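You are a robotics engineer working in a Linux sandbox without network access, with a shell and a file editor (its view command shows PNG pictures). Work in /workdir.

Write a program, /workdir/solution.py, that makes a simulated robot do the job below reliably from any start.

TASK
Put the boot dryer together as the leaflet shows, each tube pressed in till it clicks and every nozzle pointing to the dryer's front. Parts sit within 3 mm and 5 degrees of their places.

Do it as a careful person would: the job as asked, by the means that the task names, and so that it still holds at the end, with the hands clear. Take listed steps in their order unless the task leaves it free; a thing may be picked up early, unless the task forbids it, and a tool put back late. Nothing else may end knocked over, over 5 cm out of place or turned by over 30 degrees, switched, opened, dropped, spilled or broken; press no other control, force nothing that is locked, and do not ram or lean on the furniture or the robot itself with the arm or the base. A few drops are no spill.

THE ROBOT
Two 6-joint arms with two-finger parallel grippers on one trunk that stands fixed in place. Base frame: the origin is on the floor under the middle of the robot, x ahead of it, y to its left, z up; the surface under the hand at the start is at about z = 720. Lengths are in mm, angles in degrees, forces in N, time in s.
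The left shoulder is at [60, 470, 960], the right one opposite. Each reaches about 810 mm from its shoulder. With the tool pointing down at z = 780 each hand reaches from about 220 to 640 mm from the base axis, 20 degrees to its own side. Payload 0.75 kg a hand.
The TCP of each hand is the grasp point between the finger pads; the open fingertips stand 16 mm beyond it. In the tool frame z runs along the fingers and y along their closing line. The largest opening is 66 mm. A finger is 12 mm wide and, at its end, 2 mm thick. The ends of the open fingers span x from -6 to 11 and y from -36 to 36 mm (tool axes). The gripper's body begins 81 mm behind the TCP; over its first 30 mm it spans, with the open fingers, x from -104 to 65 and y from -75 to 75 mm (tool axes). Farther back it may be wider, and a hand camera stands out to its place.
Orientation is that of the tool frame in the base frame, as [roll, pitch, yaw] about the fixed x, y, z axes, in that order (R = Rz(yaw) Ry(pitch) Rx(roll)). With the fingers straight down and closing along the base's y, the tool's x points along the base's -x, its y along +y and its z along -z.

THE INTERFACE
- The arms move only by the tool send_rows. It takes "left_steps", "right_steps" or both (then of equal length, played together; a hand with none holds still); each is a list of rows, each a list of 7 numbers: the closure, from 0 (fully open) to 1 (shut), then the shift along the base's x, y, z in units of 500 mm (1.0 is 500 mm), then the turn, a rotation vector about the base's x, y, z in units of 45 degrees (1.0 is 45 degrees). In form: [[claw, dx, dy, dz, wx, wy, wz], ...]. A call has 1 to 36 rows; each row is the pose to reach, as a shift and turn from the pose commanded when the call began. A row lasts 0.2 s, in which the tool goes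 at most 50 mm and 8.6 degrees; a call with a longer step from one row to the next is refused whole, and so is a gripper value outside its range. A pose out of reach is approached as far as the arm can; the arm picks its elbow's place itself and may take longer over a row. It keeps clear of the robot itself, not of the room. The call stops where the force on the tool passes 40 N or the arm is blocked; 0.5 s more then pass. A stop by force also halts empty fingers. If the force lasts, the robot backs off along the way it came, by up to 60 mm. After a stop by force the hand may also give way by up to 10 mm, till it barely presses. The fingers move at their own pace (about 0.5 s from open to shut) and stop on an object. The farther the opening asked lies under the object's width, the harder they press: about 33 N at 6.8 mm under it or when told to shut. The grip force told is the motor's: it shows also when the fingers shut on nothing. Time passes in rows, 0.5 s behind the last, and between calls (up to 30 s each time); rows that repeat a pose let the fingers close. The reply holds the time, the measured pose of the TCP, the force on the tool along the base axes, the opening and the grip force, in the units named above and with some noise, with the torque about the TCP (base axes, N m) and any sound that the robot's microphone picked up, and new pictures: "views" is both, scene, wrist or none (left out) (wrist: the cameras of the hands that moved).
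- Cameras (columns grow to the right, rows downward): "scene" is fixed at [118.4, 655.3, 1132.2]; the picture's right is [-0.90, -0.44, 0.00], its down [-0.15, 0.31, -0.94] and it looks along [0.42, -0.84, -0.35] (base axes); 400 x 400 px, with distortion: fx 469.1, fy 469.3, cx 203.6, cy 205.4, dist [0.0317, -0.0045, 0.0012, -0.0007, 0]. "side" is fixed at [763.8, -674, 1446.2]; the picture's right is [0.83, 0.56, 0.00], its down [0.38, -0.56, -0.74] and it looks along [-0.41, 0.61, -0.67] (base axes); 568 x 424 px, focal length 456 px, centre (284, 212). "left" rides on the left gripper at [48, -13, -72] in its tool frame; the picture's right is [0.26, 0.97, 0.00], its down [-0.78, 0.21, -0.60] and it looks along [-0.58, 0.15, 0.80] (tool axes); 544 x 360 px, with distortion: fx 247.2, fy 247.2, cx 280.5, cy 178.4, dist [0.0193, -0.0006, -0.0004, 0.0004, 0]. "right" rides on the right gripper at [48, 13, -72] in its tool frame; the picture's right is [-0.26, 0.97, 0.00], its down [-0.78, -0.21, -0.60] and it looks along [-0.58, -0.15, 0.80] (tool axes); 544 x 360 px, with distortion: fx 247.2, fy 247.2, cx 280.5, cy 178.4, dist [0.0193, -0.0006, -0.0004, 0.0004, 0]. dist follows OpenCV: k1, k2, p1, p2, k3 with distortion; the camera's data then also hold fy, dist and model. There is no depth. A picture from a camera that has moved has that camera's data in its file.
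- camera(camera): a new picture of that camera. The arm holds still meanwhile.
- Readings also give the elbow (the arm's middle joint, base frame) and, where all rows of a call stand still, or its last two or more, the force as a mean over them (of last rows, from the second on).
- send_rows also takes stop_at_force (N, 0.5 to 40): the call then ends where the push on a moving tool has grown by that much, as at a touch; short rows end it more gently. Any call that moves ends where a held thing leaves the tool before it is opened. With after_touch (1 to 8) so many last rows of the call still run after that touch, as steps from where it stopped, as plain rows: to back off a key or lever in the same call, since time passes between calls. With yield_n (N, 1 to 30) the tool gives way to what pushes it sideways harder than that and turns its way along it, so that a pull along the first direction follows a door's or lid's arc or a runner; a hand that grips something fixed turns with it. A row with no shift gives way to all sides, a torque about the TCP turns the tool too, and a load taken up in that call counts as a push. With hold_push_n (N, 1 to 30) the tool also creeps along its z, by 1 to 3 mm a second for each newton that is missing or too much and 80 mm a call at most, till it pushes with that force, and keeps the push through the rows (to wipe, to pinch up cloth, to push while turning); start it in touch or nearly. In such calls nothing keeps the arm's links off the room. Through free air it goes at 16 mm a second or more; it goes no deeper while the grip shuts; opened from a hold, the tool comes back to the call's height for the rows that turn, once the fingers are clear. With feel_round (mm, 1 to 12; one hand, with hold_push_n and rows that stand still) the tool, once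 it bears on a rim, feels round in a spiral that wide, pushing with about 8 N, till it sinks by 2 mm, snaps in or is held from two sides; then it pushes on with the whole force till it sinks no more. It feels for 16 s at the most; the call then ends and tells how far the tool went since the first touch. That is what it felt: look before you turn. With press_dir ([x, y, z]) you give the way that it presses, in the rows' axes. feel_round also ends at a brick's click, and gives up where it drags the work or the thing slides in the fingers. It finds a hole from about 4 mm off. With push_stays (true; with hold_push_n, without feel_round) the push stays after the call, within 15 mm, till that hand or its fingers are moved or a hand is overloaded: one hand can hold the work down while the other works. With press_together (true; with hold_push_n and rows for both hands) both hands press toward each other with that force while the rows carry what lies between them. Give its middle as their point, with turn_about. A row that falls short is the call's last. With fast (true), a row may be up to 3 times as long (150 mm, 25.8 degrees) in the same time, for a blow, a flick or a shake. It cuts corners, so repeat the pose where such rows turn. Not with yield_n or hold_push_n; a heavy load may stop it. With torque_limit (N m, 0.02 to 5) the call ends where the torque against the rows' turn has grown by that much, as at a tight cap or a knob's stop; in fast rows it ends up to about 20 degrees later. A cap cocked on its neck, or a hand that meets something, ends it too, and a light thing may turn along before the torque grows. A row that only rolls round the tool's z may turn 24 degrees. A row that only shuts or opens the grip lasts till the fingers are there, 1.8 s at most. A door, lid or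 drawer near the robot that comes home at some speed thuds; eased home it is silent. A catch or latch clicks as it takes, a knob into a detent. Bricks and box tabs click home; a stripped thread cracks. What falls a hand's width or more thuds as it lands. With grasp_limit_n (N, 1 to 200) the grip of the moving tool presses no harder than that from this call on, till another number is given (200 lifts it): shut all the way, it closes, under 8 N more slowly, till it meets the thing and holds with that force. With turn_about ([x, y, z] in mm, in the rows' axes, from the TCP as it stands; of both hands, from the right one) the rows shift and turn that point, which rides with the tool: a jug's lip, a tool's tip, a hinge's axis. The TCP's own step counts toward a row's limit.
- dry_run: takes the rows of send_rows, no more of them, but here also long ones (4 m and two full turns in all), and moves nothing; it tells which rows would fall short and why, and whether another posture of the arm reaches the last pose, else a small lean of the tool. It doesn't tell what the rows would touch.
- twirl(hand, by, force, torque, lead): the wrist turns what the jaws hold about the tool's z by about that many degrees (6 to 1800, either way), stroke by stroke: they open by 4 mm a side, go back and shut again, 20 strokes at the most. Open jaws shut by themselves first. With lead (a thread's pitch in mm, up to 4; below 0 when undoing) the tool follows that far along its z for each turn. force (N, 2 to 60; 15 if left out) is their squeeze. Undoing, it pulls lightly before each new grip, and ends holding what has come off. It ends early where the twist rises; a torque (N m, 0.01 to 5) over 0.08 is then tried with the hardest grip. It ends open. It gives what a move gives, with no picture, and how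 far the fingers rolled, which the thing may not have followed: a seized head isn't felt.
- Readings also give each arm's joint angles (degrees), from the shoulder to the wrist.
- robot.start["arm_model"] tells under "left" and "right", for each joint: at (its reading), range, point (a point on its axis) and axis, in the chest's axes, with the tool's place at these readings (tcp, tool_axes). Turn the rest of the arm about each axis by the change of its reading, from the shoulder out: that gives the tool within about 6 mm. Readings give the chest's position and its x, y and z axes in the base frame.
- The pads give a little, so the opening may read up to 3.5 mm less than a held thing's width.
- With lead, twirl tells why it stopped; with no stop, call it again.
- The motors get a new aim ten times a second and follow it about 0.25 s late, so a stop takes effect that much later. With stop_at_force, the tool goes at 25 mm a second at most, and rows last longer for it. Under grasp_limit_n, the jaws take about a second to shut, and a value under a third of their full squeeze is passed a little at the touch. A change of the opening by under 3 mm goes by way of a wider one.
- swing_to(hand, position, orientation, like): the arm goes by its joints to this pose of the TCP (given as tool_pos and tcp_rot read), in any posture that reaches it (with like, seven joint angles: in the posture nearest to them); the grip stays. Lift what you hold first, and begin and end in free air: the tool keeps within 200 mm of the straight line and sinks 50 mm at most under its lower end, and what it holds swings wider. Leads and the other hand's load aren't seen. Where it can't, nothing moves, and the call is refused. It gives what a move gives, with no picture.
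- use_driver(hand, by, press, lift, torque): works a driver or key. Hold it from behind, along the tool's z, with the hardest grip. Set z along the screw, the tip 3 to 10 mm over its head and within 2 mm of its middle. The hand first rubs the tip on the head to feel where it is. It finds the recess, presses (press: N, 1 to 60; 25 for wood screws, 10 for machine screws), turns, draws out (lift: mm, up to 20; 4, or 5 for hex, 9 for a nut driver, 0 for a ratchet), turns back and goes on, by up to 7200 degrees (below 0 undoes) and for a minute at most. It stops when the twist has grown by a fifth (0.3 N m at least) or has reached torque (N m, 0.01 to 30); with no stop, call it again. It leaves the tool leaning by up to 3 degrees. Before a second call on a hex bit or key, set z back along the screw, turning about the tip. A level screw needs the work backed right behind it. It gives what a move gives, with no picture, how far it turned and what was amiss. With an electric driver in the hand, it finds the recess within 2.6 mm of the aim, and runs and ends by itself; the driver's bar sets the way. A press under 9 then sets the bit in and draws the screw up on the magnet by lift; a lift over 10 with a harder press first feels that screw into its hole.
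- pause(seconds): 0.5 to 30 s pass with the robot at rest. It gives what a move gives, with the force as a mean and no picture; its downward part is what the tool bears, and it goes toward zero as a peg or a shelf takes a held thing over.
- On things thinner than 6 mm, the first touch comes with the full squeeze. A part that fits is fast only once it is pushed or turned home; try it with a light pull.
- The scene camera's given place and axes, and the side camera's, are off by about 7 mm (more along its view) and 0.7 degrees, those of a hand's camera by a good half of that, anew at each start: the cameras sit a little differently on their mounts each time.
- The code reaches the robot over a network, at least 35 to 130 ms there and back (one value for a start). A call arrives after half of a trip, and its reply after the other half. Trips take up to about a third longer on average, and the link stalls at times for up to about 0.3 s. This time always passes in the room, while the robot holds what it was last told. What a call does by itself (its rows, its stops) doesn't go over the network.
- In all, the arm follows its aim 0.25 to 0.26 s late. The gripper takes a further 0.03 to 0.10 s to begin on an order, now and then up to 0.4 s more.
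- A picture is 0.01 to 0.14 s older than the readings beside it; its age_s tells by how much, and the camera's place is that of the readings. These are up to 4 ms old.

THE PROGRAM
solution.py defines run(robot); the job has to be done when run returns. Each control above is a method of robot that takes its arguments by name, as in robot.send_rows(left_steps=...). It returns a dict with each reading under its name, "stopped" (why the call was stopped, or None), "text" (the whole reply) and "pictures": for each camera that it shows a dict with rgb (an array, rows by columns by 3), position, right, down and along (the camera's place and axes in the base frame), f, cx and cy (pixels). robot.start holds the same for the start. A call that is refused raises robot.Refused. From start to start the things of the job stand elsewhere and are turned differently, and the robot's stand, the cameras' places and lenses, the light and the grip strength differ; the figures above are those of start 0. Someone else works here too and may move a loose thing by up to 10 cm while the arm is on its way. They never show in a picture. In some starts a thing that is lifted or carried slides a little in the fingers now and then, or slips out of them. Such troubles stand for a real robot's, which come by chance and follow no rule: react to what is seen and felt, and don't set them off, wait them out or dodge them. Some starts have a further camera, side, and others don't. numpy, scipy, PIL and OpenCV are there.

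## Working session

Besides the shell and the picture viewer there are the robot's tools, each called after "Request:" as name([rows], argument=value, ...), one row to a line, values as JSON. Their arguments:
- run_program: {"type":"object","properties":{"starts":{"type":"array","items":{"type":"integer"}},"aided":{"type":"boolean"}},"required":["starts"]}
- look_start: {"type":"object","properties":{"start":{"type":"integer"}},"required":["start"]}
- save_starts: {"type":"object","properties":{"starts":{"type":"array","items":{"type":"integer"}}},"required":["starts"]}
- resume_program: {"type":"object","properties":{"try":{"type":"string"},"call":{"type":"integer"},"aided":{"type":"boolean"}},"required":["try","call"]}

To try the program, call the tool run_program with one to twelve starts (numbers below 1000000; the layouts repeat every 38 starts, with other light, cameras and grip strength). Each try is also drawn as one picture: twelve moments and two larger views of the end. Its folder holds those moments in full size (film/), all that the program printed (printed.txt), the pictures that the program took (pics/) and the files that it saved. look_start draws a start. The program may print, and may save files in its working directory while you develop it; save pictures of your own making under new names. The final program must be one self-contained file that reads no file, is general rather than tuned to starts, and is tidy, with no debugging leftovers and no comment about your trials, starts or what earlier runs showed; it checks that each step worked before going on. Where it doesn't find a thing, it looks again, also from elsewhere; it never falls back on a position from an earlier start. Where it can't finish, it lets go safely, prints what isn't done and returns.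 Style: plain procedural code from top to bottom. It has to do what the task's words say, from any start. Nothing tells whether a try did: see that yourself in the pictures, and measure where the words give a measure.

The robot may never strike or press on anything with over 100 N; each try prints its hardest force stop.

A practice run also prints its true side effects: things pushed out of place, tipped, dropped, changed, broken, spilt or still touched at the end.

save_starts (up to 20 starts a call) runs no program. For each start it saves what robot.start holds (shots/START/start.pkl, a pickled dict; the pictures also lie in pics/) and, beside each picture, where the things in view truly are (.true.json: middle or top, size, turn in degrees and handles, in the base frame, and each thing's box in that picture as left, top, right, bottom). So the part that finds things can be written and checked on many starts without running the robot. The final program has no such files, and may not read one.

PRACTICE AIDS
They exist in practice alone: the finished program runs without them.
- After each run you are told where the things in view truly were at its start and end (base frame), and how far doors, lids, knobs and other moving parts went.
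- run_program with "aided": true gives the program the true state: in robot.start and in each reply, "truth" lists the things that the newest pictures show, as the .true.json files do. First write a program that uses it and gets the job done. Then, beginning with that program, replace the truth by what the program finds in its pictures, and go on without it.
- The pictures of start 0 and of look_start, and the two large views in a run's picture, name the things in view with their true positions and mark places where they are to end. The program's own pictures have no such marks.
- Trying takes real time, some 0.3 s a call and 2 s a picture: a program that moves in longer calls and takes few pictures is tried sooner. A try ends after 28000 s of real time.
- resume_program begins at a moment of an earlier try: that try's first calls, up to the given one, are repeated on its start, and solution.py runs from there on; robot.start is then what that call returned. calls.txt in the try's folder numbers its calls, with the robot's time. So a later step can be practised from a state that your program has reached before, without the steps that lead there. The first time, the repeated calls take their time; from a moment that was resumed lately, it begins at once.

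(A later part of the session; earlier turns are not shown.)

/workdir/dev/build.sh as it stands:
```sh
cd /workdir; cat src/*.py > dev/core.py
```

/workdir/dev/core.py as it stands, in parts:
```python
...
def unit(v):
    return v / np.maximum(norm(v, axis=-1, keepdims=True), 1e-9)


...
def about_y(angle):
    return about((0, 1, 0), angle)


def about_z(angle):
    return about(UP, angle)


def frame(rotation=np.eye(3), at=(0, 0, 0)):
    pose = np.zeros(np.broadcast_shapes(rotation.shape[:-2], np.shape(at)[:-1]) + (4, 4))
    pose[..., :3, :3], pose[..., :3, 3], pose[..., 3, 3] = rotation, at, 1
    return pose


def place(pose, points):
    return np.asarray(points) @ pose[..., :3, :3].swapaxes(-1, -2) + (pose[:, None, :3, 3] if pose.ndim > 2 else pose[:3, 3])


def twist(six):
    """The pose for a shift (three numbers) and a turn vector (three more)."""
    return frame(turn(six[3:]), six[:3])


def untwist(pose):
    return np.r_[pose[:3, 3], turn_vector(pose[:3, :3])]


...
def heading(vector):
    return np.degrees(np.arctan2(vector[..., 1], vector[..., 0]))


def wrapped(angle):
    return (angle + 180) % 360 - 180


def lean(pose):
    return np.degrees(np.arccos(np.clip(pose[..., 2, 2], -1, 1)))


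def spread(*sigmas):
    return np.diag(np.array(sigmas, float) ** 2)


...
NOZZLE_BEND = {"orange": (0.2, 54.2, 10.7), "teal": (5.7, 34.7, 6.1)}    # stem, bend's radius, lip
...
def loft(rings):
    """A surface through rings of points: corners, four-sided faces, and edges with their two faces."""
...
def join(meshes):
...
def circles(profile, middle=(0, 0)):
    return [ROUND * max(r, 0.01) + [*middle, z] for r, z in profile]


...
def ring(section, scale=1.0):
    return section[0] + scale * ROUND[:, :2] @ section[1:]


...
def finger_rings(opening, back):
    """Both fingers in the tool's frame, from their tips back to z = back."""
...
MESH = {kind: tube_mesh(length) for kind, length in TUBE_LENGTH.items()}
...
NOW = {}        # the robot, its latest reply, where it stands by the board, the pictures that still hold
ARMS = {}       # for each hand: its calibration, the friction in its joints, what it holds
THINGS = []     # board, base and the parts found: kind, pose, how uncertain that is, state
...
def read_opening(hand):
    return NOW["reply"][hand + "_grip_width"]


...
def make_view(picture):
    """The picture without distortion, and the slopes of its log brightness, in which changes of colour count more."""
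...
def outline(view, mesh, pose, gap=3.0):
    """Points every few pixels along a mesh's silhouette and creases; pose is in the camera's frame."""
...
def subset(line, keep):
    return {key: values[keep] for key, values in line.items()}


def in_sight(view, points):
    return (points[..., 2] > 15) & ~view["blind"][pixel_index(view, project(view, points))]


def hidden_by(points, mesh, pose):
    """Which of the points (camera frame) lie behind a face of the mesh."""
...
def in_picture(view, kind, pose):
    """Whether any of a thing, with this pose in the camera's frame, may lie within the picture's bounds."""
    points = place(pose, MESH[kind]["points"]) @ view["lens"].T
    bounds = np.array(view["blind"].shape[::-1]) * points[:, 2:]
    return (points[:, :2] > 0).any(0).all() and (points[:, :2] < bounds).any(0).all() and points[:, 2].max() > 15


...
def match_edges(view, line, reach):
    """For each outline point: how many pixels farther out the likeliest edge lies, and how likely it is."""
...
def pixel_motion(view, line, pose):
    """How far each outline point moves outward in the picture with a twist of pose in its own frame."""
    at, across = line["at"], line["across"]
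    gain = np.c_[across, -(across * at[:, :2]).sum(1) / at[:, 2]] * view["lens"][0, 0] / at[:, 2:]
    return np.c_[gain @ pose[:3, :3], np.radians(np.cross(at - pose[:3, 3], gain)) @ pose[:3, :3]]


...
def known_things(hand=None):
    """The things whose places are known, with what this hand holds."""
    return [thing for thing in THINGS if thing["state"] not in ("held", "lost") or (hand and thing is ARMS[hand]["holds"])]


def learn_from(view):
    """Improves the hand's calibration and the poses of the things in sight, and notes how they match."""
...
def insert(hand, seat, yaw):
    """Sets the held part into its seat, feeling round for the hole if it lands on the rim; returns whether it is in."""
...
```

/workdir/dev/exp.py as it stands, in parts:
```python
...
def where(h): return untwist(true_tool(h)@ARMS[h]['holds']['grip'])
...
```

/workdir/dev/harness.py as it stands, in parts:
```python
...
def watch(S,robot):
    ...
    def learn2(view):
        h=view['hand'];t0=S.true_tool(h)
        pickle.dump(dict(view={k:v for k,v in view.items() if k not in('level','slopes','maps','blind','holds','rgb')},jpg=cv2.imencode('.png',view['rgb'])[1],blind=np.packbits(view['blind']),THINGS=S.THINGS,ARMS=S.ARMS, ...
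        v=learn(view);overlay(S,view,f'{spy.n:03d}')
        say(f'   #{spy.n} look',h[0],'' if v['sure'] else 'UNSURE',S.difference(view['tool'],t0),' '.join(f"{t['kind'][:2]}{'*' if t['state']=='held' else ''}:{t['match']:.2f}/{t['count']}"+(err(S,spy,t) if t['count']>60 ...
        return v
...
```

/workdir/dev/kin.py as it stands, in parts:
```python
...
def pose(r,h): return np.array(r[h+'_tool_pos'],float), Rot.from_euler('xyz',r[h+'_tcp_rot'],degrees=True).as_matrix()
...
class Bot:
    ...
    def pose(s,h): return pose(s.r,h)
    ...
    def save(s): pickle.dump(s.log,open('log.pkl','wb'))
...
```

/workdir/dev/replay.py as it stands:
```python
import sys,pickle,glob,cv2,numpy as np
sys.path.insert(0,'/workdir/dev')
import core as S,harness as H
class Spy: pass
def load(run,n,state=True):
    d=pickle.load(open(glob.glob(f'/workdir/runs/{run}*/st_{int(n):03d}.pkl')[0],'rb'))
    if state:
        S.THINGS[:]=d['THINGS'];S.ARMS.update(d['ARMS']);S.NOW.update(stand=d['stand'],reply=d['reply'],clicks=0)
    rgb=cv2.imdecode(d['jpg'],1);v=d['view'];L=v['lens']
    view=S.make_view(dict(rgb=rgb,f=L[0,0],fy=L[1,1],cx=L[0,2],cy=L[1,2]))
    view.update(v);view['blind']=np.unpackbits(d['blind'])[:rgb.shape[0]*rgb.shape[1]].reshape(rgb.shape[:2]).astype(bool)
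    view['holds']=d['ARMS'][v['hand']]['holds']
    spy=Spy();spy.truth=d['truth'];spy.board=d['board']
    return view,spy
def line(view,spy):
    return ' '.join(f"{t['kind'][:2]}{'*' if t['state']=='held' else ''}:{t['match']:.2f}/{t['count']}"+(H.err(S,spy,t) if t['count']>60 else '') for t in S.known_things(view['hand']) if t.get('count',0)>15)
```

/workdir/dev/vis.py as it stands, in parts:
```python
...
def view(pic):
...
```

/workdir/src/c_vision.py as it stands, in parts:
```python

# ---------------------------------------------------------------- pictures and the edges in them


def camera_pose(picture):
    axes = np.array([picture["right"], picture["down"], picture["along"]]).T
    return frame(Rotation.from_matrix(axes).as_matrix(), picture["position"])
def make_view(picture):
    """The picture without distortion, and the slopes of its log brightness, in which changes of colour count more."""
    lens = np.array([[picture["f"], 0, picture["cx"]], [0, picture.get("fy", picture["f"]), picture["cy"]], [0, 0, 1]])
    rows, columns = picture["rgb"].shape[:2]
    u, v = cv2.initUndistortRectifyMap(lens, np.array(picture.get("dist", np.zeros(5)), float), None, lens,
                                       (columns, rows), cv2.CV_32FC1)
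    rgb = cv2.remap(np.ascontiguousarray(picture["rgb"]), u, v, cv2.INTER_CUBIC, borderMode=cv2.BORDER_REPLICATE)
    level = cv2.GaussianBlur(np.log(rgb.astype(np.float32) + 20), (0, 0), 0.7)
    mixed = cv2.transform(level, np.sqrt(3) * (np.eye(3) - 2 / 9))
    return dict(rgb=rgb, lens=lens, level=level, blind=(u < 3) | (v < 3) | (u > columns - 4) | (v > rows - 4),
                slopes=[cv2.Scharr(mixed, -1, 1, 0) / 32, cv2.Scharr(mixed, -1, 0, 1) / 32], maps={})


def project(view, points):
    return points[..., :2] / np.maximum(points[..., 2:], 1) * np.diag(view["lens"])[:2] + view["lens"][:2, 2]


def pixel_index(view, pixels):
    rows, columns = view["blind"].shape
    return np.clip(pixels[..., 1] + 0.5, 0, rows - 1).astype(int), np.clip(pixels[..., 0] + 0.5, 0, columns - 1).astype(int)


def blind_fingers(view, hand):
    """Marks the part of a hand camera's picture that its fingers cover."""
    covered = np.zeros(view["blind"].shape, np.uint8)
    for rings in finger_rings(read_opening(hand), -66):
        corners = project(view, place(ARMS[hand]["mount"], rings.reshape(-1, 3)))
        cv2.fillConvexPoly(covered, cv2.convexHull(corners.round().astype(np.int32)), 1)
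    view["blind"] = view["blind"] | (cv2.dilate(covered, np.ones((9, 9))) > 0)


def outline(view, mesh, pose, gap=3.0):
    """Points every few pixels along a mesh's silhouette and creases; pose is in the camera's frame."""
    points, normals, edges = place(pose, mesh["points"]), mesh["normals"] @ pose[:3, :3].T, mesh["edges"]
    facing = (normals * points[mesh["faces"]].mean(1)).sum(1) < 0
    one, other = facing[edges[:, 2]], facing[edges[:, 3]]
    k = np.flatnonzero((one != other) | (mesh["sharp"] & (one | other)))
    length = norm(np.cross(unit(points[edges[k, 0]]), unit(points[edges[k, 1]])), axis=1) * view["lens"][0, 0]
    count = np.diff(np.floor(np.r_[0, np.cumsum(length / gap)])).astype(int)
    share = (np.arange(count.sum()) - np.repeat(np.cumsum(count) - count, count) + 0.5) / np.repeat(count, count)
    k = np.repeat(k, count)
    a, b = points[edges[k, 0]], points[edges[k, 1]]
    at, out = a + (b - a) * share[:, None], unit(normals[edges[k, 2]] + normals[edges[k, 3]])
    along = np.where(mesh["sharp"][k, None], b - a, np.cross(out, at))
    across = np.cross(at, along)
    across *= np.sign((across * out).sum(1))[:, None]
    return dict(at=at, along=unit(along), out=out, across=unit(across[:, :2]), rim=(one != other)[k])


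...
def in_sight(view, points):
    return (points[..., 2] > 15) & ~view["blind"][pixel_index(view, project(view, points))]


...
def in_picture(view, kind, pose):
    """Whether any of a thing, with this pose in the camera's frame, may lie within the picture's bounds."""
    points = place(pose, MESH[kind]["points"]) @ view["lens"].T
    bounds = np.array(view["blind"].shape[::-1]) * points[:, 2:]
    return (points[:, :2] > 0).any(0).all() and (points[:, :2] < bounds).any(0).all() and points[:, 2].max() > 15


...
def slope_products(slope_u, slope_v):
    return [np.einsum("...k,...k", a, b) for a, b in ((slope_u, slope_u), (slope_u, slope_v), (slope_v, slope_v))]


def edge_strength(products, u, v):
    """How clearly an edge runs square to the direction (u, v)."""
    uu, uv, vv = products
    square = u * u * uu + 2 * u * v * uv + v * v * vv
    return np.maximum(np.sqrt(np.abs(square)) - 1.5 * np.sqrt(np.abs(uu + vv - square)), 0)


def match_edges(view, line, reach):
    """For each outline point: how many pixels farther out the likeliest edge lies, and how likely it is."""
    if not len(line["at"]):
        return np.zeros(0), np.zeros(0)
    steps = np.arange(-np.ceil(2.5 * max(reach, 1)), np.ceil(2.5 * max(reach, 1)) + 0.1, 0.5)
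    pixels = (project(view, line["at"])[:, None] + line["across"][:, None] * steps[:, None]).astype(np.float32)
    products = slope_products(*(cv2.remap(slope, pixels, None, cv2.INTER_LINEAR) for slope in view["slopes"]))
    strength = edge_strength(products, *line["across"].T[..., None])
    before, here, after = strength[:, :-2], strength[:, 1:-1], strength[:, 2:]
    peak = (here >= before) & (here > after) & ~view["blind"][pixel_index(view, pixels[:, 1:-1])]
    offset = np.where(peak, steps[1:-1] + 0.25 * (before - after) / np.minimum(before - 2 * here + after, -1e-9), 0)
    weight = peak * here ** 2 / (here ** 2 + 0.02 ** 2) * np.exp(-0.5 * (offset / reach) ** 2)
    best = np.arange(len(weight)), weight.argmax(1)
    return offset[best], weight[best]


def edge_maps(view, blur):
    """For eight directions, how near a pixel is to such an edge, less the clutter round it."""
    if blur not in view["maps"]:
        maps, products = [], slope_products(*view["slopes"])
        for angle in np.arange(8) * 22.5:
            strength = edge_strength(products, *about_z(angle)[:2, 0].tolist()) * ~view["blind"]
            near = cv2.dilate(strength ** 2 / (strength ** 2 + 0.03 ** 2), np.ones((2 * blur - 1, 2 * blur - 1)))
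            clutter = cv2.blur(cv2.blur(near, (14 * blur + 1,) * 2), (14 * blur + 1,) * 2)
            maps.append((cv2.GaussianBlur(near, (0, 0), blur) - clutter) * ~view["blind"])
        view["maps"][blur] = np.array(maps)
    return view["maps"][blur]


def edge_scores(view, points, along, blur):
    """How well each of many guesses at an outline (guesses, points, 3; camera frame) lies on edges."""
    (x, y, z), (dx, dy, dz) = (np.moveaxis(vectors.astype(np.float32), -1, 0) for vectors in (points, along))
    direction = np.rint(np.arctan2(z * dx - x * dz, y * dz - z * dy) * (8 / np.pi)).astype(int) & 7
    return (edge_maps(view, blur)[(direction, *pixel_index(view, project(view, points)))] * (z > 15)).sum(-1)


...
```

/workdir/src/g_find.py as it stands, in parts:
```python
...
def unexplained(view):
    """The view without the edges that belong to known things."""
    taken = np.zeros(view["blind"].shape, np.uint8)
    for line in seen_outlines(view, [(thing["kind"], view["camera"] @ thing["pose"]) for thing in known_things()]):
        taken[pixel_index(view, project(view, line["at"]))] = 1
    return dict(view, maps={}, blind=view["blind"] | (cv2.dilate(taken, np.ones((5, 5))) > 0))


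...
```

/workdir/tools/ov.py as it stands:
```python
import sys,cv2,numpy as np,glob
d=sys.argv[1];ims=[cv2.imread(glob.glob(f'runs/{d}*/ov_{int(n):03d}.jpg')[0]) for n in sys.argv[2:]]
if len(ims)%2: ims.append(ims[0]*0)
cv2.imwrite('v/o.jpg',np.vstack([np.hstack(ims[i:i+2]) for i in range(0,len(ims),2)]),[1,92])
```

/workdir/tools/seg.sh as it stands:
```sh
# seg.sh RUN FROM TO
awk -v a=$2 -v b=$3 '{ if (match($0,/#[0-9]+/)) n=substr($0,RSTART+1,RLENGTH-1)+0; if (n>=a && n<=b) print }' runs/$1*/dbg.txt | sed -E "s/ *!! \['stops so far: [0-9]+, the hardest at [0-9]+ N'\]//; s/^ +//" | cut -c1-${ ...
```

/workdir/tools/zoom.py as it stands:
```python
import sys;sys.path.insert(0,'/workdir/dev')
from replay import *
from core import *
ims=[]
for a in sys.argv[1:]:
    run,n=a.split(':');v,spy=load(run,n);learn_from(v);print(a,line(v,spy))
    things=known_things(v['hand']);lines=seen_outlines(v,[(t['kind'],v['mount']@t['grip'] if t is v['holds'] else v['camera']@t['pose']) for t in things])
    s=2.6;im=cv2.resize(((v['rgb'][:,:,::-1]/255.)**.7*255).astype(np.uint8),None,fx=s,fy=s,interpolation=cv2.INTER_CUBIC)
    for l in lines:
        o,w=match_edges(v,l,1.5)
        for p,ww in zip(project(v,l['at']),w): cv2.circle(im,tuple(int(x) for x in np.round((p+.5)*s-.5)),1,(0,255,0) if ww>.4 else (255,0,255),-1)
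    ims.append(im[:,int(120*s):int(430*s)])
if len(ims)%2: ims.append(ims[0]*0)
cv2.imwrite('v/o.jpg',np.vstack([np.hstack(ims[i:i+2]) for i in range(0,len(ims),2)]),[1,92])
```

```bash
cd /workdir; python tools/zoom.py 013_start0:116 013_start0:153 013_start0:265 013_start0:304
```

```text
013_start0:116 lo:0.77/133(0,-1,-1) or*:0.77/206(-1,-3,0 y-2.1 t0/2)
013_start0:153 bo:0.81/129 ba:0.51/17 lo:0.75/102(1,-1,-2) or*:0.64/327(1,-1,-0 y-0.3 t0/1) te:0.72/97(0,-0,-0 y-2.2)
013_start0:265 bo:0.70/27 ba:0.69/103(1,-1,-0 y0.2) lo:0.77/36 sh:0.93/131(1,-1,-1) te*:0.69/357(-1,-1,1 y-3.1 t0/2) lo:0.82/49 sh:0.70/101(1,-1,-0)
013_start0:304 bo:0.84/16 lo:0.60/22 te*:0.79/338(1,-1,-0 y0.5 t0/1) lo:0.68/76(2,-2,-1) sh:0.73/153(0,-1,-0) or:0.65/29
```

View /workdir/v/o.jpg

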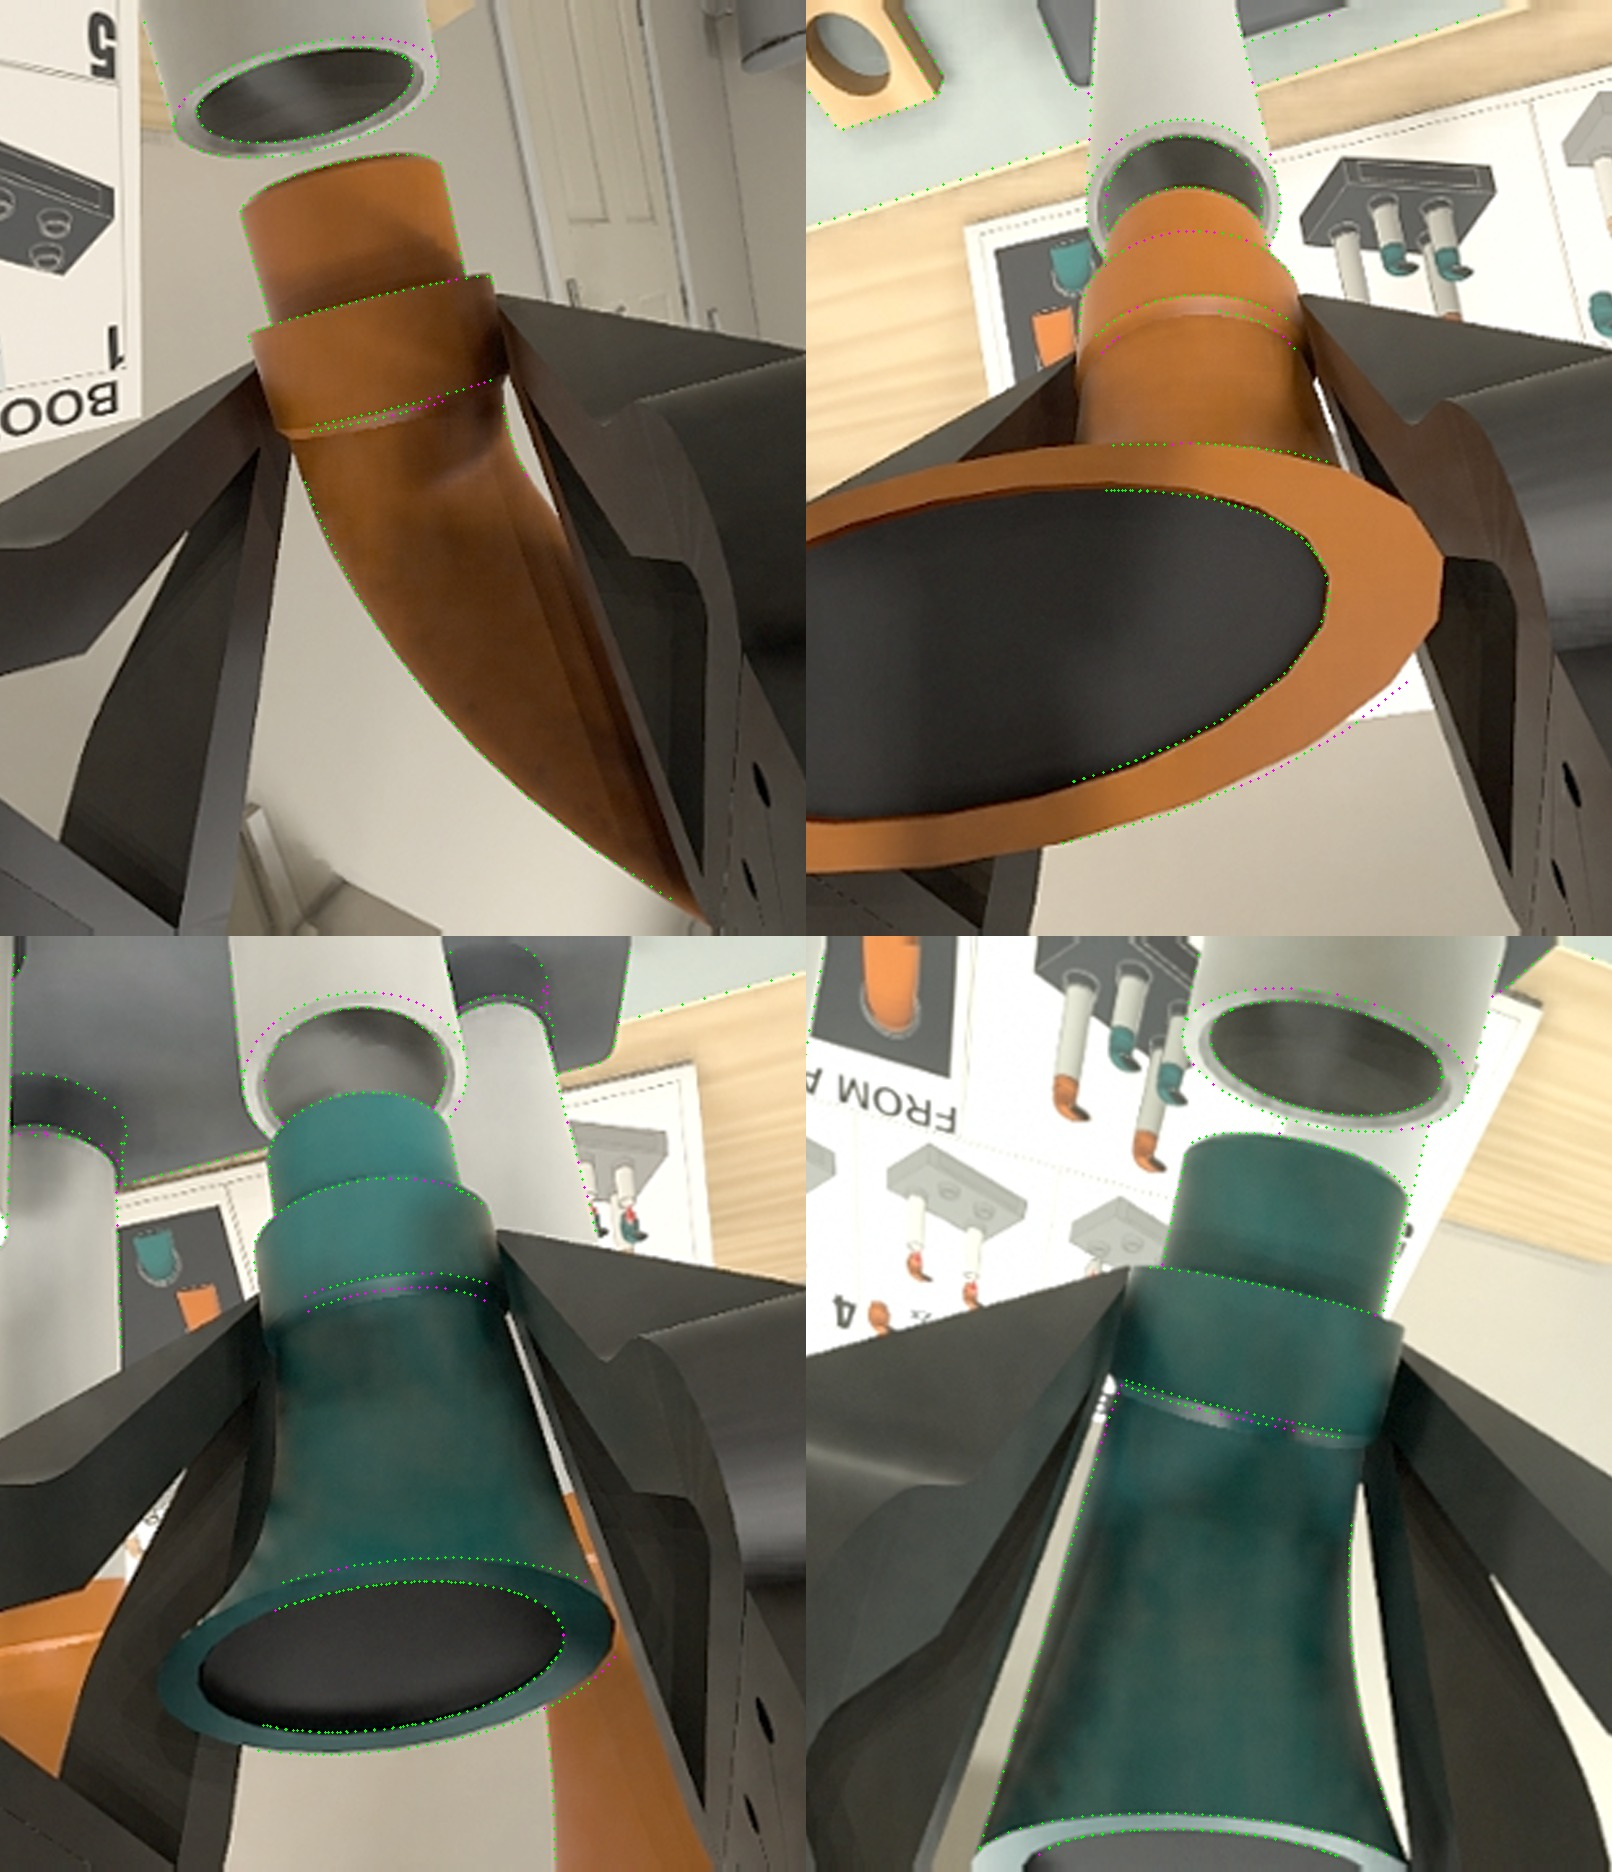

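```bash
cd /workdir; rm -rf src_v2; cp -r src src_v2; python - <<'E'
import re
p='src/c_vision.py';s=open(p).read()
s=s.replace('''    return dict(rgb=rgb, lens=lens, level=level, blind=(u < 3) | (v < 3) | (u > columns - 4) | (v > rows - 4),
                slopes=''','''    outside = (u < 3) | (v < 3) | (u > columns - 4) | (v > rows - 4)
    return dict(rgb=rgb, lens=lens, level=level, sight=np.where(outside, 0, FAR).astype(np.float32),
                slopes=''')
s=s.replace('''"""The picture without distortion, and the slopes of its log brightness, in which changes of colour count more."""''','''"""The picture without distortion, how far each pixel sees, and the slopes of its log brightness and colour."""''')
s=s.replace('''# ---------------------------------------------------------------- pictures and the edges in them

''','''# ---------------------------------------------------------------- pictures and the edges in them

NEAR, FAR = 15, 5000        # the depths between which a camera shows things

''')
s=s.replace('rows, columns = view["blind"].shape','rows, columns = view["sight"].shape')
a=s.index('def blind_fingers');b=s.index('def outline')
s=s[:a]+'''def mask_fingers(view, hand):
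    """Cuts the sight of a hand's camera short where its fingers are, slice by slice."""
    depth = np.full_like(view["sight"], FAR)
    rings = np.array([finger_rings(read_opening(hand), back) for back in range(16, -69, -4)])[:, :, -1]
    for corners in place(ARMS[hand]["mount"], np.concatenate([rings[:-1], rings[1:]], 2).reshape(-1, 8, 3)):
        cv2.fillConvexPoly(depth, cv2.convexHull(project(view, corners).round().astype(np.int32)), corners[:, 2].min())
    view["sight"] = np.minimum(view["sight"], cv2.erode(depth, np.ones((9, 9))))


'''+s[b:]
s=s.replace('''(points[..., 2] > 15) & ~view["blind"][pixel_index(view, project(view, points))]''','''(points[..., 2] > NEAR) & (points[..., 2] < view["sight"][pixel_index(view, project(view, points))])''')
s=s.replace('view["blind"].shape[::-1]','view["sight"].shape[::-1]').replace('points[:, 2].max() > 15','points[:, 2].max() > NEAR')
s=s.replace('& ~view["blind"][pixel_index(view, pixels[:, 1:-1])]','& (line["at"][:, 2:] < view["sight"][pixel_index(view, pixels[:, 1:-1])])')
s=s.replace('maps, products = [], slope_products(*view["slopes"])','maps, products, free = [], slope_products(*view["slopes"]), view["sight"] == FAR')
s=s.replace('''.tolist()) * ~view["blind"]''','.tolist()) * free').replace('''- clutter) * ~view["blind"])''','- clutter) * free)').replace('* (z > 15))','* (z > NEAR))')
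s=s.replace('blind_fingers(view, hand)','mask_fingers(view, hand)')
open(p,'w').write(s)
p='src/g_find.py';s=open(p).read()
s=s.replace('''    taken = np.zeros(view["blind"].shape, np.uint8)''','''    free = np.ones(view["sight"].shape, np.uint8)''').replace('''taken[pixel_index(view, project(view, line["at"]))] = 1''','''free[pixel_index(view, project(view, line["at"]))] = 0''').replace('''blind=view["blind"] | (cv2.dilate(taken, np.ones((5, 5))) > 0))''','''sight=view["sight"] * cv2.erode(free, np.ones((5, 5))))''')
open(p,'w').write(s)
p='dev/harness.py';s=open(p).read()
s=s.replace("'blind','holds'","'sight','holds'").replace("blind=np.packbits(view['blind']),","")
open(p,'w').write(s)
p='dev/replay.py';s=open(p).read()
s=s.replace("""view['blind']=np.unpackbits(d['blind'])[:rgb.shape[0]*rgb.shape[1]].reshape(rgb.shape[:2]).astype(bool)""","""S.mask_fingers(view,v['hand'])""")
open(p,'w').write(s)
E
grep -n blind src/*.py dev/harness.py dev/replay.py; sh dev/build.sh; python tools/zoom.py 013_start0:116 013_start0:153 013_start0:265 013_start0:304; python - <<'E'
import json
for t in json.load(open('/workdir/shots/0/pics/'+[f for f in __import__('os').listdir('/workdir/shots/0/pics') if 'side.true' in f][0]))if True else []: print(t)
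E
```

```text
013_start0:116 lo:0.77/133(0,-1,-1) or*:0.76/211(-1,-3,0 y-2.1 t0/2)
013_start0:153 bo:0.79/133 ba:0.63/19 lo:0.76/103(1,-1,-2) or*:0.66/688(1,-1,-0 y-0.6 t1/1) te:0.71/104(0,-0,-0 y-2.2)
013_start0:265 bo:0.68/39 ba:0.69/107(1,-1,-0 y0.2) lo:0.78/36 sh:0.93/132(1,-1,-1) te*:0.67/398(-1,-1,1 y-3.2 t0/2) lo:0.82/49 sh:0.70/103(1,-1,-0)
013_start0:304 bo:0.83/18 lo:0.60/22 te*:0.79/354(1,-1,-0 y0.5 t0/1) lo:0.68/78(2,-2,-1) sh:0.73/154(0,-1,-0) or:0.67/27
time_s
things
```

```bash
cd /workdir; python - <<'E'
import json,os
d='/workdir/shots/0/pics/'
for t in json.load(open(d+[f for f in os.listdir(d) if 'side.true' in f][0]))['things']: print(t)
E
cat > tools/collect.py <<'E'
# collects close pictures of nozzles with fitted poses
import sys;sys.path.insert(0,'/workdir/dev')
from replay import *
from core import *
import re
out=[]
for run in sorted(glob.glob('runs/013*')):
    r=run.split('/')[1];last={}
    for l in open(run+'/dbg.txt'):
        m=re.match(r' +#(\d+) look (\w) +\[',l)
        if m: last[int(m.group(1))]=l
    for n,l in last.items():
        c=[x for x in re.findall(r'(or|te)(\*?):([\d.]+)/(\d+)',l) if float(x[2])>.6 and int(x[3])>130]
        if not c: continue
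        if c[0][1] and n%3: continue
        import os
        if not os.path.exists(f'{run}/st_{n:03d}.pkl'): continue
        d=pickle.load(open(f'{run}/st_{n:03d}.pkl','rb'))
        S.THINGS[:]=d['THINGS'];S.ARMS.update(d['ARMS']);S.NOW.update(stand=d['stand'],reply=d['reply'],clicks=0)
        v,spy=load(r+'/../'+r,n) if False else load(r,n) if r[-2:]!='t1' else (None,None)
        if v is None: continue
        learn_from(v)
        for t in known_things(v['hand']):
            if t['kind'] in NOZZLE_BEND and t['match']>.6 and t['count']>130 and v['sure']:
                held=t is v['holds'];pose=v['tool']@t['grip'] if held else t['pose']
                u=min([u for u in spy.truth if t['kind'] in u['name']],key=lambda u:norm(u['centre']-spy.board-pose[:3,3]-[0,0,45]),default=None)
                if u is None or norm(u['centre']-spy.board-pose[:3,3]-[0,0,45])>45: continue
                others=[(o['kind'],v['camera']@o['pose']) for o in known_things() if o is not t]
                out.append(dict(run=r,n=n,kind=t['kind'],held=held,pose=pose,camera=v['camera'],u=u,board=spy.board,others=others,hand=v['hand'],mount=v['mount'],opening=read_opening(v['hand']),lens=v['lens'],png=d['jpg'],match=t['match']))
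    print(r,len(out),flush=True)
pickle.dump(out,open('v/close.pkl','wb'))
E
sed -i 's#/workdir/runs/{run}\*/st_#/workdir/runs/{run}{"" if "_start" in run else "*"}/st_#' dev/replay.py; sed -i "s/ if r\[-2:\]!='t1' else (None,None)//" tools/collect.py; sed -i 's#runs/{d}\*/ov#runs/{d}{"" if "_start" in d else "*"}/ov#' tools/ov.py; sed -i 's#runs/$1\*/dbg.txt#runs/$1/dbg.txt#' tools/seg.sh; time python tools/collect.py
```

```text
{'name': 'orange nozzle', 'centre': [511.0, -304.0, 781.0], 'size': [42.0, 71.0, 95.0], 'yaw': -55.0, 'tilt': 0, 'foot_top_z': [734.0, 829.0], 'box': [261, 300, 303, 343]}
{'name': 'orange nozzle', 'centre': [402.0, -414.0, 781.0], 'size': [42.0, 71.0, 95.0], 'yaw': -30.0, 'tilt': 0, 'foot_top_z': [734.0, 829.0], 'box': [164, 320, 213, 355]}
{'name': 'teal nozzle', 'centre': [520.0, -394.0, 774.0], 'size': [42.0, 53.0, 81.0], 'yaw': -140.0, 'tilt': 0, 'foot_top_z': [734.0, 815.0], 'box': [241, 342, 268, 392]}
{'name': 'teal nozzle', 'centre': [403.0, -292.0, 774.0], 'size': [42.0, 53.0, 81.0], 'yaw': -115.0, 'tilt': 0, 'foot_top_z': [734.0, 815.0], 'box': [220, 268, 250, 312]}
{'name': 'long dryer tube', 'centre': [525.0, 240.0, 809.0], 'size': [37.0, 37.0, 157.0], 'yaw': -90.0, 'tilt': 0, 'foot_top_z': [731.0, 888.0], 'box': [405, 127, 432, 189]}
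{'name': 'long dryer tube', 'centre': [378.0, 135.0, 809.0], 'size': [37.0, 37.0, 157.0], 'yaw': -122.0, 'tilt': 0, 'foot_top_z': [731.0, 888.0], 'box': [331, 128, 352, 190]}
{'name': 'short dryer tube', 'centre': [525.0, 135.0, 777.0], 'size': [37.0, 37.0, 92.0], 'yaw': -90.0, 'tilt': 0, 'foot_top_z': [731.0, 823.0], 'box': [386, 173, 408, 212]}
{'name': 'short dryer tube', 'centre': [410.0, 240.0, 777.0], 'size': [37.0, 37.0, 92.0], 'yaw': -90.0, 'tilt': 0, 'foot_top_z': [731.0, 823.0], 'box': [362, 136, 381, 173]}
{'name': 'boot dryer base', 'centre': [470.0, -80.0, 769.0], 'size': [250.0, 170.0, 76.0], 'yaw': -90.0, 'tilt': 0, 'foot_top_z': [731.0, 807.0], 'box': [260, 190, 391, 310]}
{'name': 'boot dryer work board', 'centre': [440.0, -80.0, 735.0], 'size': [780.0, 320.0, 31.0], 'yaw': -90.0, 'tilt': 0, 'foot_top_z': [720.0, 751.0], 'box': [122, 146, 448, 424]}
013_start0 48
013_start1 97
013_start14 158
013_start16 219
013_start17 236
013_start18 256
013_start23 310
013_start29 361
013_start36 442
013_start4 496
013_start7 528
013_start9 558
real	4m8.240s
user	4m2.541s
sys	0m5.482s
```

```bash
cd /workdir; cat > tools/bundle.py <<'E'
import sys;sys.path.insert(0,'/workdir/dev')
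from replay import *
from core import *
np.set_printoptions(suppress=True,linewidth=220,formatter=dict(float=lambda x:f'{x:.2f}'))
kind=sys.argv[1];free=int(sys.argv[2]);NS=14
F=[f for f in pickle.load(open('v/close.pkl','rb')) if f['kind']==kind]
rng=np.random.default_rng(0);seen={};G=[]
for k in rng.permutation(len(F)):
    f=F[k];rel=inv(f['camera']@f['pose']);key=tuple(np.round(rel[:3,3]/18).astype(int))
    seen[key]=seen.get(key,0)+1
    if seen[key]<=2 and (f['held'] or f['u']['tilt']==0): G.append(f)
F=G[:110];print(len(F),'frames',sum(f['held'] for f in F),'held')
for f in F:
    L=f['lens'];v=make_view(dict(rgb=cv2.imdecode(f['png'],1),f=L[0,0],fy=L[1,1],cx=L[0,2],cy=L[1,2]));del v['rgb'],v['level']
    S.NOW['reply']={f['hand']+'_grip_width':f['opening']};S.ARMS[f['hand']]=dict(mount=f['mount']);mask_fingers(v,f['hand']);f['v']=v
names='rs ls rc z1 z2 stem R lip sweep a0 a1 w0 w1 ea ew ma mw step cham'.split()
st,R,lip=dict(orange=(0.2,54.2,10.7),teal=(5.7,34.7,6.1))[kind]
p0=np.r_[14.7,16.7,18.4,30.3,31.3,st,R,lip,75,16.5,8,16.5,20.9,.7,.7,.765,.765,.05,.05,np.zeros(3*NS)]
sig=np.r_[.5,.5,.5,1,1,3,3,3,4,1,1,1,1,.3,.3,.05,.05,1,.5,np.full(3*NS,.5 if free else 1e-3)]
def mesh(p):
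    rs,ls,rc,z1,z2,stem,R,lip,sweep,a0,a1,w0,w1,ea,ew,ma,mw,step,cham=p[:19];d=p[19:].reshape(NS,3)
    sweep=np.radians(sweep);length=stem+R*sweep+lip;sec=[]
    for s,(d0,d1,d2) in zip(np.linspace(0,length,NS),d):
        angle=np.clip((s-stem)/R,0,sweep);across,_,along=about_y(-np.degrees(angle)).T
        mid=R*across+[-R,0,z2+min(s,max(stem,0)) if stem>0 else z2+stem]+max(0,s-stem-R*sweep)*along
        t=s/length
        sec.append([mid+d0*across,(a0+(a1-a0)*t**ea+d1)*across,(0,w0+(w1-w0)*t**ew+d2,0)])
    sec=np.array(sec);n=unit(np.cross(*sec[-1,1:]));inner=sec[-1]*np.array([1,ma,mw])[:,None]
    mouth=[ring(inner),ring(inner)+n*max(step,.02),ring(inner,.001)+n*max(step,.02)]
    return loft(circles([(0,0),(rs-max(cham,.01),0),(rs,max(cham,.01)),(rs,ls),(rc,ls),(rc,z1)])+[ring(s) for s in sec]+mouth)
def outl(view,m,pose,gap=3.):
    points,normals,edges=place(pose,m['points']),m['normals']@pose[:3,:3].T,m['edges']
    facing=(normals*points[m['faces']].mean(1)).sum(1)<0;one,other=facing[edges[:,2]],facing[edges[:,3]]
    k=np.flatnonzero((one!=other)|(m['sharp']&(one|other)))
    length=norm(np.cross(unit(points[edges[k,0]]),unit(points[edges[k,1]])),axis=1)*view['lens'][0,0]
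    count=np.diff(np.floor(np.r_[0,np.cumsum(length/gap)])).astype(int)
    share=(np.arange(count.sum())-np.repeat(np.cumsum(count)-count,count)+.5)/np.repeat(count,count);k=np.repeat(k,count)
    l=outline(view,m,pose,gap);l.update(i=edges[k,0],j=edges[k,1],share=share);return l
p=p0.copy()
try: p=np.load(f'v/shape_{kind}.npy');p[19:]*=free
except Exception: pass
for f in F:
    f['T']=f['pose'].copy()
    f['T0']=f['pose'] if f['held'] else frame(about_z(f['u']['yaw']+90.),f['pose'][:3,3])
    f['P']=inv(spread(3,3,3,5,5,5) if f['held'] else spread(3,3,3,.3,.3,.5))
for it in range(int(sys.argv[3])):
    m=mesh(p);act=np.flatnonzero(sig>.01)
    D=np.array([(mesh(p+np.eye(len(p))[a]*sig[a]*.05)['points']-m['points'])/.05 for a in act])
    Hh=np.eye(len(act))*3;g=-3*((p-p0)/sig)[act];keep=[];q=[];ringres={}
    for f in F:
        v=f['v']
        for sub in range(2 if it else 4):
            pose=f['camera']@f['T'];l=outl(v,m,pose);l=subset(l,in_sight(v,l['at']))
            hid=hidden_by(l['at']+.4*l['out'],m,pose)
            for k,o in f['others']:
                if k!='board' and in_picture(v,k,o): hid|=hidden_by(l['at']+.4*l['out'],MESH[k],o)
            l=subset(l,~hid);off,w=match_edges(v,l,2.5 if it<2 else 1.5);A=pixel_motion(v,l,pose)
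            w2=w*.3*np.minimum(1,l['at'][:,2]/60)**2
            K=(A.T*w2)@A+f['P'];b=(A.T*w2)@off-f['P']@untwist(inv(f['T0'])@f['T'])
            if sub<(1 if it else 3): f['T']=f['T']@twist(np.linalg.solve(K,b))
        gain=pixel_motion(v,l,pose)[:,:3]
        B=((D[:,l['i']]*(1-l['share'])[:,None]+D[:,l['j']]*l['share'][:,None])*gain).sum(2).T
        C=(A.T*w2)@B;Ki=inv(K);Hh+=(B.T*w2)@B-C.T@Ki@C;g+=(B.T*w2)@off-C.T@Ki@b;keep.append((Ki,b,C));q.append(w.mean())
    d=np.linalg.solve(Hh,g);p[act]+=d*sig[act]
    for f,(Ki,b,C) in zip(F,keep): f['T']=f['T']@twist(Ki@(b-C@d))
    ye=np.array([wrapped(heading(f['T'][:3,0])-f['u']['yaw']-90) for f in F if f['held'] and f['u']['tilt']<10]);te=np.array([lean(f['T'])-f['u']['tilt'] for f in F if f['held']])
    print(it,f'q {np.mean(q):.3f} yaw {ye.mean():.1f}/{ye.std():.1f} tilt {te.mean():.1f}/{te.std():.1f}',' '.join(f'{n}={x:.2f}' for n,x in zip(names,p)),flush=True)
if free: print(p[19:].reshape(NS,3).T)
P=mesh(p)['points'];print('box',P.min(0),P.max(0),np.ptp(P,axis=0))
np.save(f'v/shape_{kind}.npy',p)
E
export OMP_NUM_THREADS=1; (python tools/bundle.py orange 0 8 > v/bo.txt 2>&1 &); python tools/bundle.py teal 0 8; sleep 15; cat v/bo.txt
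```

```text
110 frames 19 held
0 q 0.875 yaw -1.2/1.6 tilt 0.0/0.9 rs=14.57 ls=16.45 rc=18.24 z1=30.19 z2=30.92 stem=5.06 R=35.63 lip=5.02 sweep=75.87 a0=15.94 a1=8.06 w0=16.54 w1=20.94 ea=0.87 ew=0.73 ma=0.79 mw=0.79 step=-0.02 cham=0.16
1 q 0.892 yaw -1.0/1.5 tilt 0.0/0.8 rs=14.57 ls=16.37 rc=18.23 z1=30.16 z2=30.84 stem=4.96 R=35.77 lip=5.03 sweep=75.76 a0=15.74 a1=8.08 w0=16.56 w1=20.94 ea=0.93 ew=0.73 ma=0.79 mw=0.80 step=-0.10 cham=0.14
2 q 0.852 yaw -0.9/1.5 tilt -0.0/0.6 rs=14.57 ls=16.34 rc=18.24 z1=30.12 z2=30.84 stem=5.07 R=35.64 lip=5.13 sweep=75.72 a0=15.63 a1=8.10 w0=16.55 w1=20.94 ea=0.96 ew=0.73 ma=0.79 mw=0.80 step=0.05 cham=0.13
3 q 0.853 yaw -0.8/1.5 tilt -0.1/0.5 rs=14.57 ls=16.34 rc=18.24 z1=30.12 z2=30.88 stem=5.07 R=35.59 lip=5.18 sweep=75.69 a0=15.58 a1=8.11 w0=16.54 w1=20.94 ea=0.97 ew=0.72 ma=0.79 mw=0.80 step=0.01 cham=0.12
4 q 0.855 yaw -0.8/1.4 tilt -0.1/0.5 rs=14.57 ls=16.34 rc=18.23 z1=30.12 z2=30.93 stem=5.05 R=35.54 lip=5.22 sweep=75.67 a0=15.54 a1=8.11 w0=16.54 w1=20.94 ea=0.98 ew=0.72 ma=0.79 mw=0.80 step=-0.01 cham=0.12
5 q 0.855 yaw -0.7/1.4 tilt -0.1/0.5 rs=14.57 ls=16.34 rc=18.23 z1=30.13 z2=30.98 stem=5.01 R=35.52 lip=5.24 sweep=75.65 a0=15.53 a1=8.11 w0=16.53 w1=20.94 ea=0.98 ew=0.72 ma=0.79 mw=0.80 step=-0.03 cham=0.11
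6 q 0.855 yaw -0.6/1.4 tilt -0.1/0.5 rs=14.58 ls=16.34 rc=18.24 z1=30.13 z2=31.02 stem=4.98 R=35.49 lip=5.27 sweep=75.65 a0=15.53 a1=8.11 w0=16.54 w1=20.93 ea=0.98 ew=0.72 ma=0.79 mw=0.80 step=-0.17 cham=0.12
7 q 0.855 yaw -0.6/1.3 tilt -0.1/0.5 rs=14.58 ls=16.34 rc=18.24 z1=30.13 z2=31.07 stem=4.96 R=35.46 lip=5.28 sweep=75.64 a0=15.53 a1=8.11 w0=16.55 w1=20.93 ea=0.98 ew=0.72 ma=0.79 mw=0.80 step=0.05 cham=0.12
box [-33.79 -20.82 0.00] [18.24 20.82 79.54] [52.03 41.64 79.54]
110 frames 15 held
0 q 0.881 yaw -0.5/1.1 tilt -0.3/1.0 rs=14.70 ls=16.78 rc=18.21 z1=30.51 z2=31.04 stem=0.30 R=54.28 lip=10.13 sweep=75.10 a0=16.12 a1=8.09 w0=16.73 w1=20.83 ea=0.71 ew=0.72 ma=0.77 mw=0.78 step=-0.03 cham=0.06
1 q 0.889 yaw -0.4/1.1 tilt -0.1/1.2 rs=14.73 ls=16.87 rc=18.18 z1=30.60 z2=30.95 stem=0.47 R=54.29 lip=10.02 sweep=75.11 a0=16.15 a1=8.11 w0=16.84 w1=20.82 ea=0.70 ew=0.76 ma=0.77 mw=0.79 step=0.05 cham=0.06
2 q 0.849 yaw -0.5/1.2 tilt -0.0/1.2 rs=14.70 ls=16.81 rc=18.15 z1=30.52 z2=30.77 stem=0.69 R=54.28 lip=9.94 sweep=75.12 a0=16.18 a1=8.15 w0=16.94 w1=20.85 ea=0.69 ew=0.80 ma=0.76 mw=0.79 step=0.00 cham=0.05
3 q 0.849 yaw -0.5/1.2 tilt -0.0/1.2 rs=14.67 ls=16.78 rc=18.14 z1=30.49 z2=30.68 stem=0.86 R=54.19 lip=9.96 sweep=75.11 a0=16.32 a1=8.16 w0=16.99 w1=20.87 ea=0.67 ew=0.82 ma=0.76 mw=0.79 step=-0.04 cham=0.07
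4 q 0.851 yaw -0.5/1.2 tilt -0.0/1.2 rs=14.66 ls=16.77 rc=18.14 z1=30.47 z2=30.62 stem=0.97 R=54.15 lip=9.95 sweep=75.11 a0=16.53 a1=8.17 w0=17.01 w1=20.88 ea=0.65 ew=0.83 ma=0.76 mw=0.79 step=0.05 cham=0.07
5 q 0.851 yaw -0.5/1.2 tilt -0.1/1.2 rs=14.65 ls=16.74 rc=18.13 z1=30.45 z2=30.58 stem=1.11 R=54.06 lip=10.03 sweep=75.10 a0=16.80 a1=8.18 w0=17.04 w1=20.91 ea=0.61 ew=0.84 ma=0.76 mw=0.79 step=0.01 cham=0.07
6 q 0.852 yaw -0.5/1.2 tilt -0.2/1.1 rs=14.65 ls=16.74 rc=18.12 z1=30.46 z2=30.56 stem=1.22 R=54.00 lip=10.03 sweep=75.12 a0=17.13 a1=8.18 w0=17.06 w1=20.92 ea=0.58 ew=0.85 ma=0.76 mw=0.79 step=-0.02 cham=0.06
7 q 0.854 yaw -0.5/1.1 tilt -0.2/1.2 rs=14.66 ls=16.75 rc=18.11 z1=30.46 z2=30.54 stem=1.32 R=53.91 lip=10.07 sweep=75.14 a0=17.45 a1=8.19 w0=17.09 w1=20.93 ea=0.55 ew=0.86 ma=0.76 mw=0.79 step=-0.16 cham=0.07
box [-51.91 -20.81 0.00] [18.11 20.81 94.46] [70.02 41.62 94.46]
```

```bash
cd /workdir; python - <<'E'
p='src/c_vision.py';s=open(p).read()
s=s.replace('''    products = slope_products(*(cv2.remap(slope, pixels, None, cv2.INTER_LINEAR) for slope in view["slopes"]))
    strength = edge_strength(products, *line["across"].T[..., None])
''','''    slopes = [cv2.remap(slope, pixels, None, cv2.INTER_LINEAR) for slope in view["slopes"]]
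    strength = edge_strength(slope_products(*slopes), *line["across"].T[..., None])
''')
s=s.replace('''    best = np.arange(len(weight)), weight.argmax(1)
    return offset[best], weight[best]
''','''    best = np.arange(len(weight)), weight.argmax(1)
    brighter = sum(slope[:, 1:-1][best].mean(1) * across for slope, across in zip(slopes, line["across"].T))
    return offset[best] + EDGE_SHIFT * brighter, weight[best]
''')
s=s.replace('''camera shows things
''','''camera shows things
EDGE_SHIFT = 1.0            # in log brightness an edge lies toward its dark side, by this many pixels times its slope
''')
open(p,'w').write(s)
p='tools/bundle.py';s=open(p).read()
s=s.replace("if seen[key]<=2 and","if seen[key]<=(5 if f['held'] else 1) and")
s=s.replace("step cham'","step c'").replace(".05,.05,np.zeros",".05,1,np.zeros").replace("(rs-max(cham,.01),0),(rs,max(cham,.01))","(rs,0)").replace("p0=np.r_[14.7,16.7,18.4","p0=np.r_[14.7,16.7,18.5").replace("sig=np.r_[.5,.5,.5,","sig=np.r_[.5,.5,.011,").replace(",.05,.05,1,.5,np.full",",.05,.05,.001,1,np.full")
s=s.replace("    m=mesh(p);act","    S.EDGE_SHIFT=p[18];m=mesh(p);act")
s=s.replace("        C=(A.T*w2)@B;","        S.EDGE_SHIFT=p[18]+1;B[:,list(act).index(18)]=-(match_edges(v,l,2.5 if it<2 else 1.5)[0]-off);S.EDGE_SHIFT=p[18]\n        C=(A.T*w2)@B;")
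s=s.replace("spread(3,3,3,5,5,5)","spread(6,6,6,5,5,5)").replace("spread(3,3,3,.3,.3,.5)","spread(6,6,6,.3,.3,.5)")
open(p,'w').write(s)
E
sh dev/build.sh; rm v/shape_*; export OMP_NUM_THREADS=1; (python tools/bundle.py orange 1 10 > v/bo.txt 2>&1 &); python tools/bundle.py teal 1 10 | tail -7; sleep 15; tail -7 v/bo.txt
```

```text
7 q 0.850 yaw -0.4/1.0 tilt 0.0/0.6 rs=14.79 ls=16.36 rc=18.50 z1=30.40 z2=30.55 stem=5.84 R=35.44 lip=5.70 sweep=75.64 a0=16.23 a1=8.05 w0=16.13 w1=21.10 ea=0.93 ew=0.56 ma=0.80 mw=0.80 step=0.05 c=1.71
8 q 0.851 yaw -0.4/1.0 tilt 0.0/0.6 rs=14.79 ls=16.35 rc=18.50 z1=30.40 z2=30.48 stem=5.93 R=35.43 lip=5.71 sweep=75.64 a0=16.24 a1=8.06 w0=16.02 w1=21.10 ea=0.93 ew=0.54 ma=0.80 mw=0.80 step=0.05 c=1.71
9 q 0.851 yaw -0.4/0.9 tilt 0.0/0.6 rs=14.79 ls=16.35 rc=18.50 z1=30.40 z2=30.40 stem=5.96 R=35.51 lip=5.65 sweep=75.65 a0=16.27 a1=8.07 w0=15.89 w1=21.09 ea=0.93 ew=0.52 ma=0.80 mw=0.80 step=0.05 c=1.70
[[0.21 0.19 -0.23 -0.16 0.08 -0.05 -0.06 0.01 0.14 0.02 -0.14 -0.14 0.03 0.20]
 [-0.55 0.53 0.17 0.03 -0.05 -0.06 -0.10 0.06 -0.04 -0.04 -0.04 -0.15 0.08 0.14]
 [-0.34 0.29 0.08 0.05 -0.01 -0.04 -0.11 -0.13 -0.06 -0.00 -0.03 0.02 0.02 0.15]]
box [-34.17 -21.13 0.00] [18.50 21.13 80.30] [52.67 42.25 80.30]
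7 q 0.855 yaw -0.2/0.6 tilt -0.0/0.8 rs=14.83 ls=16.77 rc=18.50 z1=30.71 z2=30.84 stem=1.20 R=54.29 lip=10.36 sweep=75.32 a0=16.12 a1=8.17 w0=16.99 w1=21.05 ea=0.77 ew=0.68 ma=0.78 mw=0.79 step=0.05 c=1.23
8 q 0.855 yaw -0.2/0.7 tilt -0.0/0.9 rs=14.84 ls=16.77 rc=18.50 z1=30.72 z2=30.84 stem=1.21 R=54.30 lip=10.35 sweep=75.33 a0=16.11 a1=8.16 w0=17.01 w1=21.06 ea=0.77 ew=0.68 ma=0.78 mw=0.79 step=0.05 c=1.25
9 q 0.854 yaw -0.2/0.7 tilt -0.0/0.8 rs=14.84 ls=16.77 rc=18.50 z1=30.71 z2=30.84 stem=1.21 R=54.30 lip=10.34 sweep=75.33 a0=16.09 a1=8.17 w0=17.01 w1=21.06 ea=0.78 ew=0.68 ma=0.78 mw=0.79 step=0.05 c=1.25
[[0.37 -0.06 0.33 0.47 0.03 -0.18 -0.16 -0.00 -0.03 -0.15 -0.25 -0.05 0.21 0.21]
 [-0.37 0.52 0.06 -0.12 -0.09 -0.11 -0.06 0.03 0.01 -0.06 -0.01 -0.10 0.12 0.11]
 [0.04 0.05 0.13 0.09 0.04 -0.02 -0.08 -0.10 -0.09 -0.07 -0.01 -0.00 -0.03 0.23]]
box [-52.59 -21.17 0.00] [18.50 21.17 95.41] [71.09 42.34 95.41]
```

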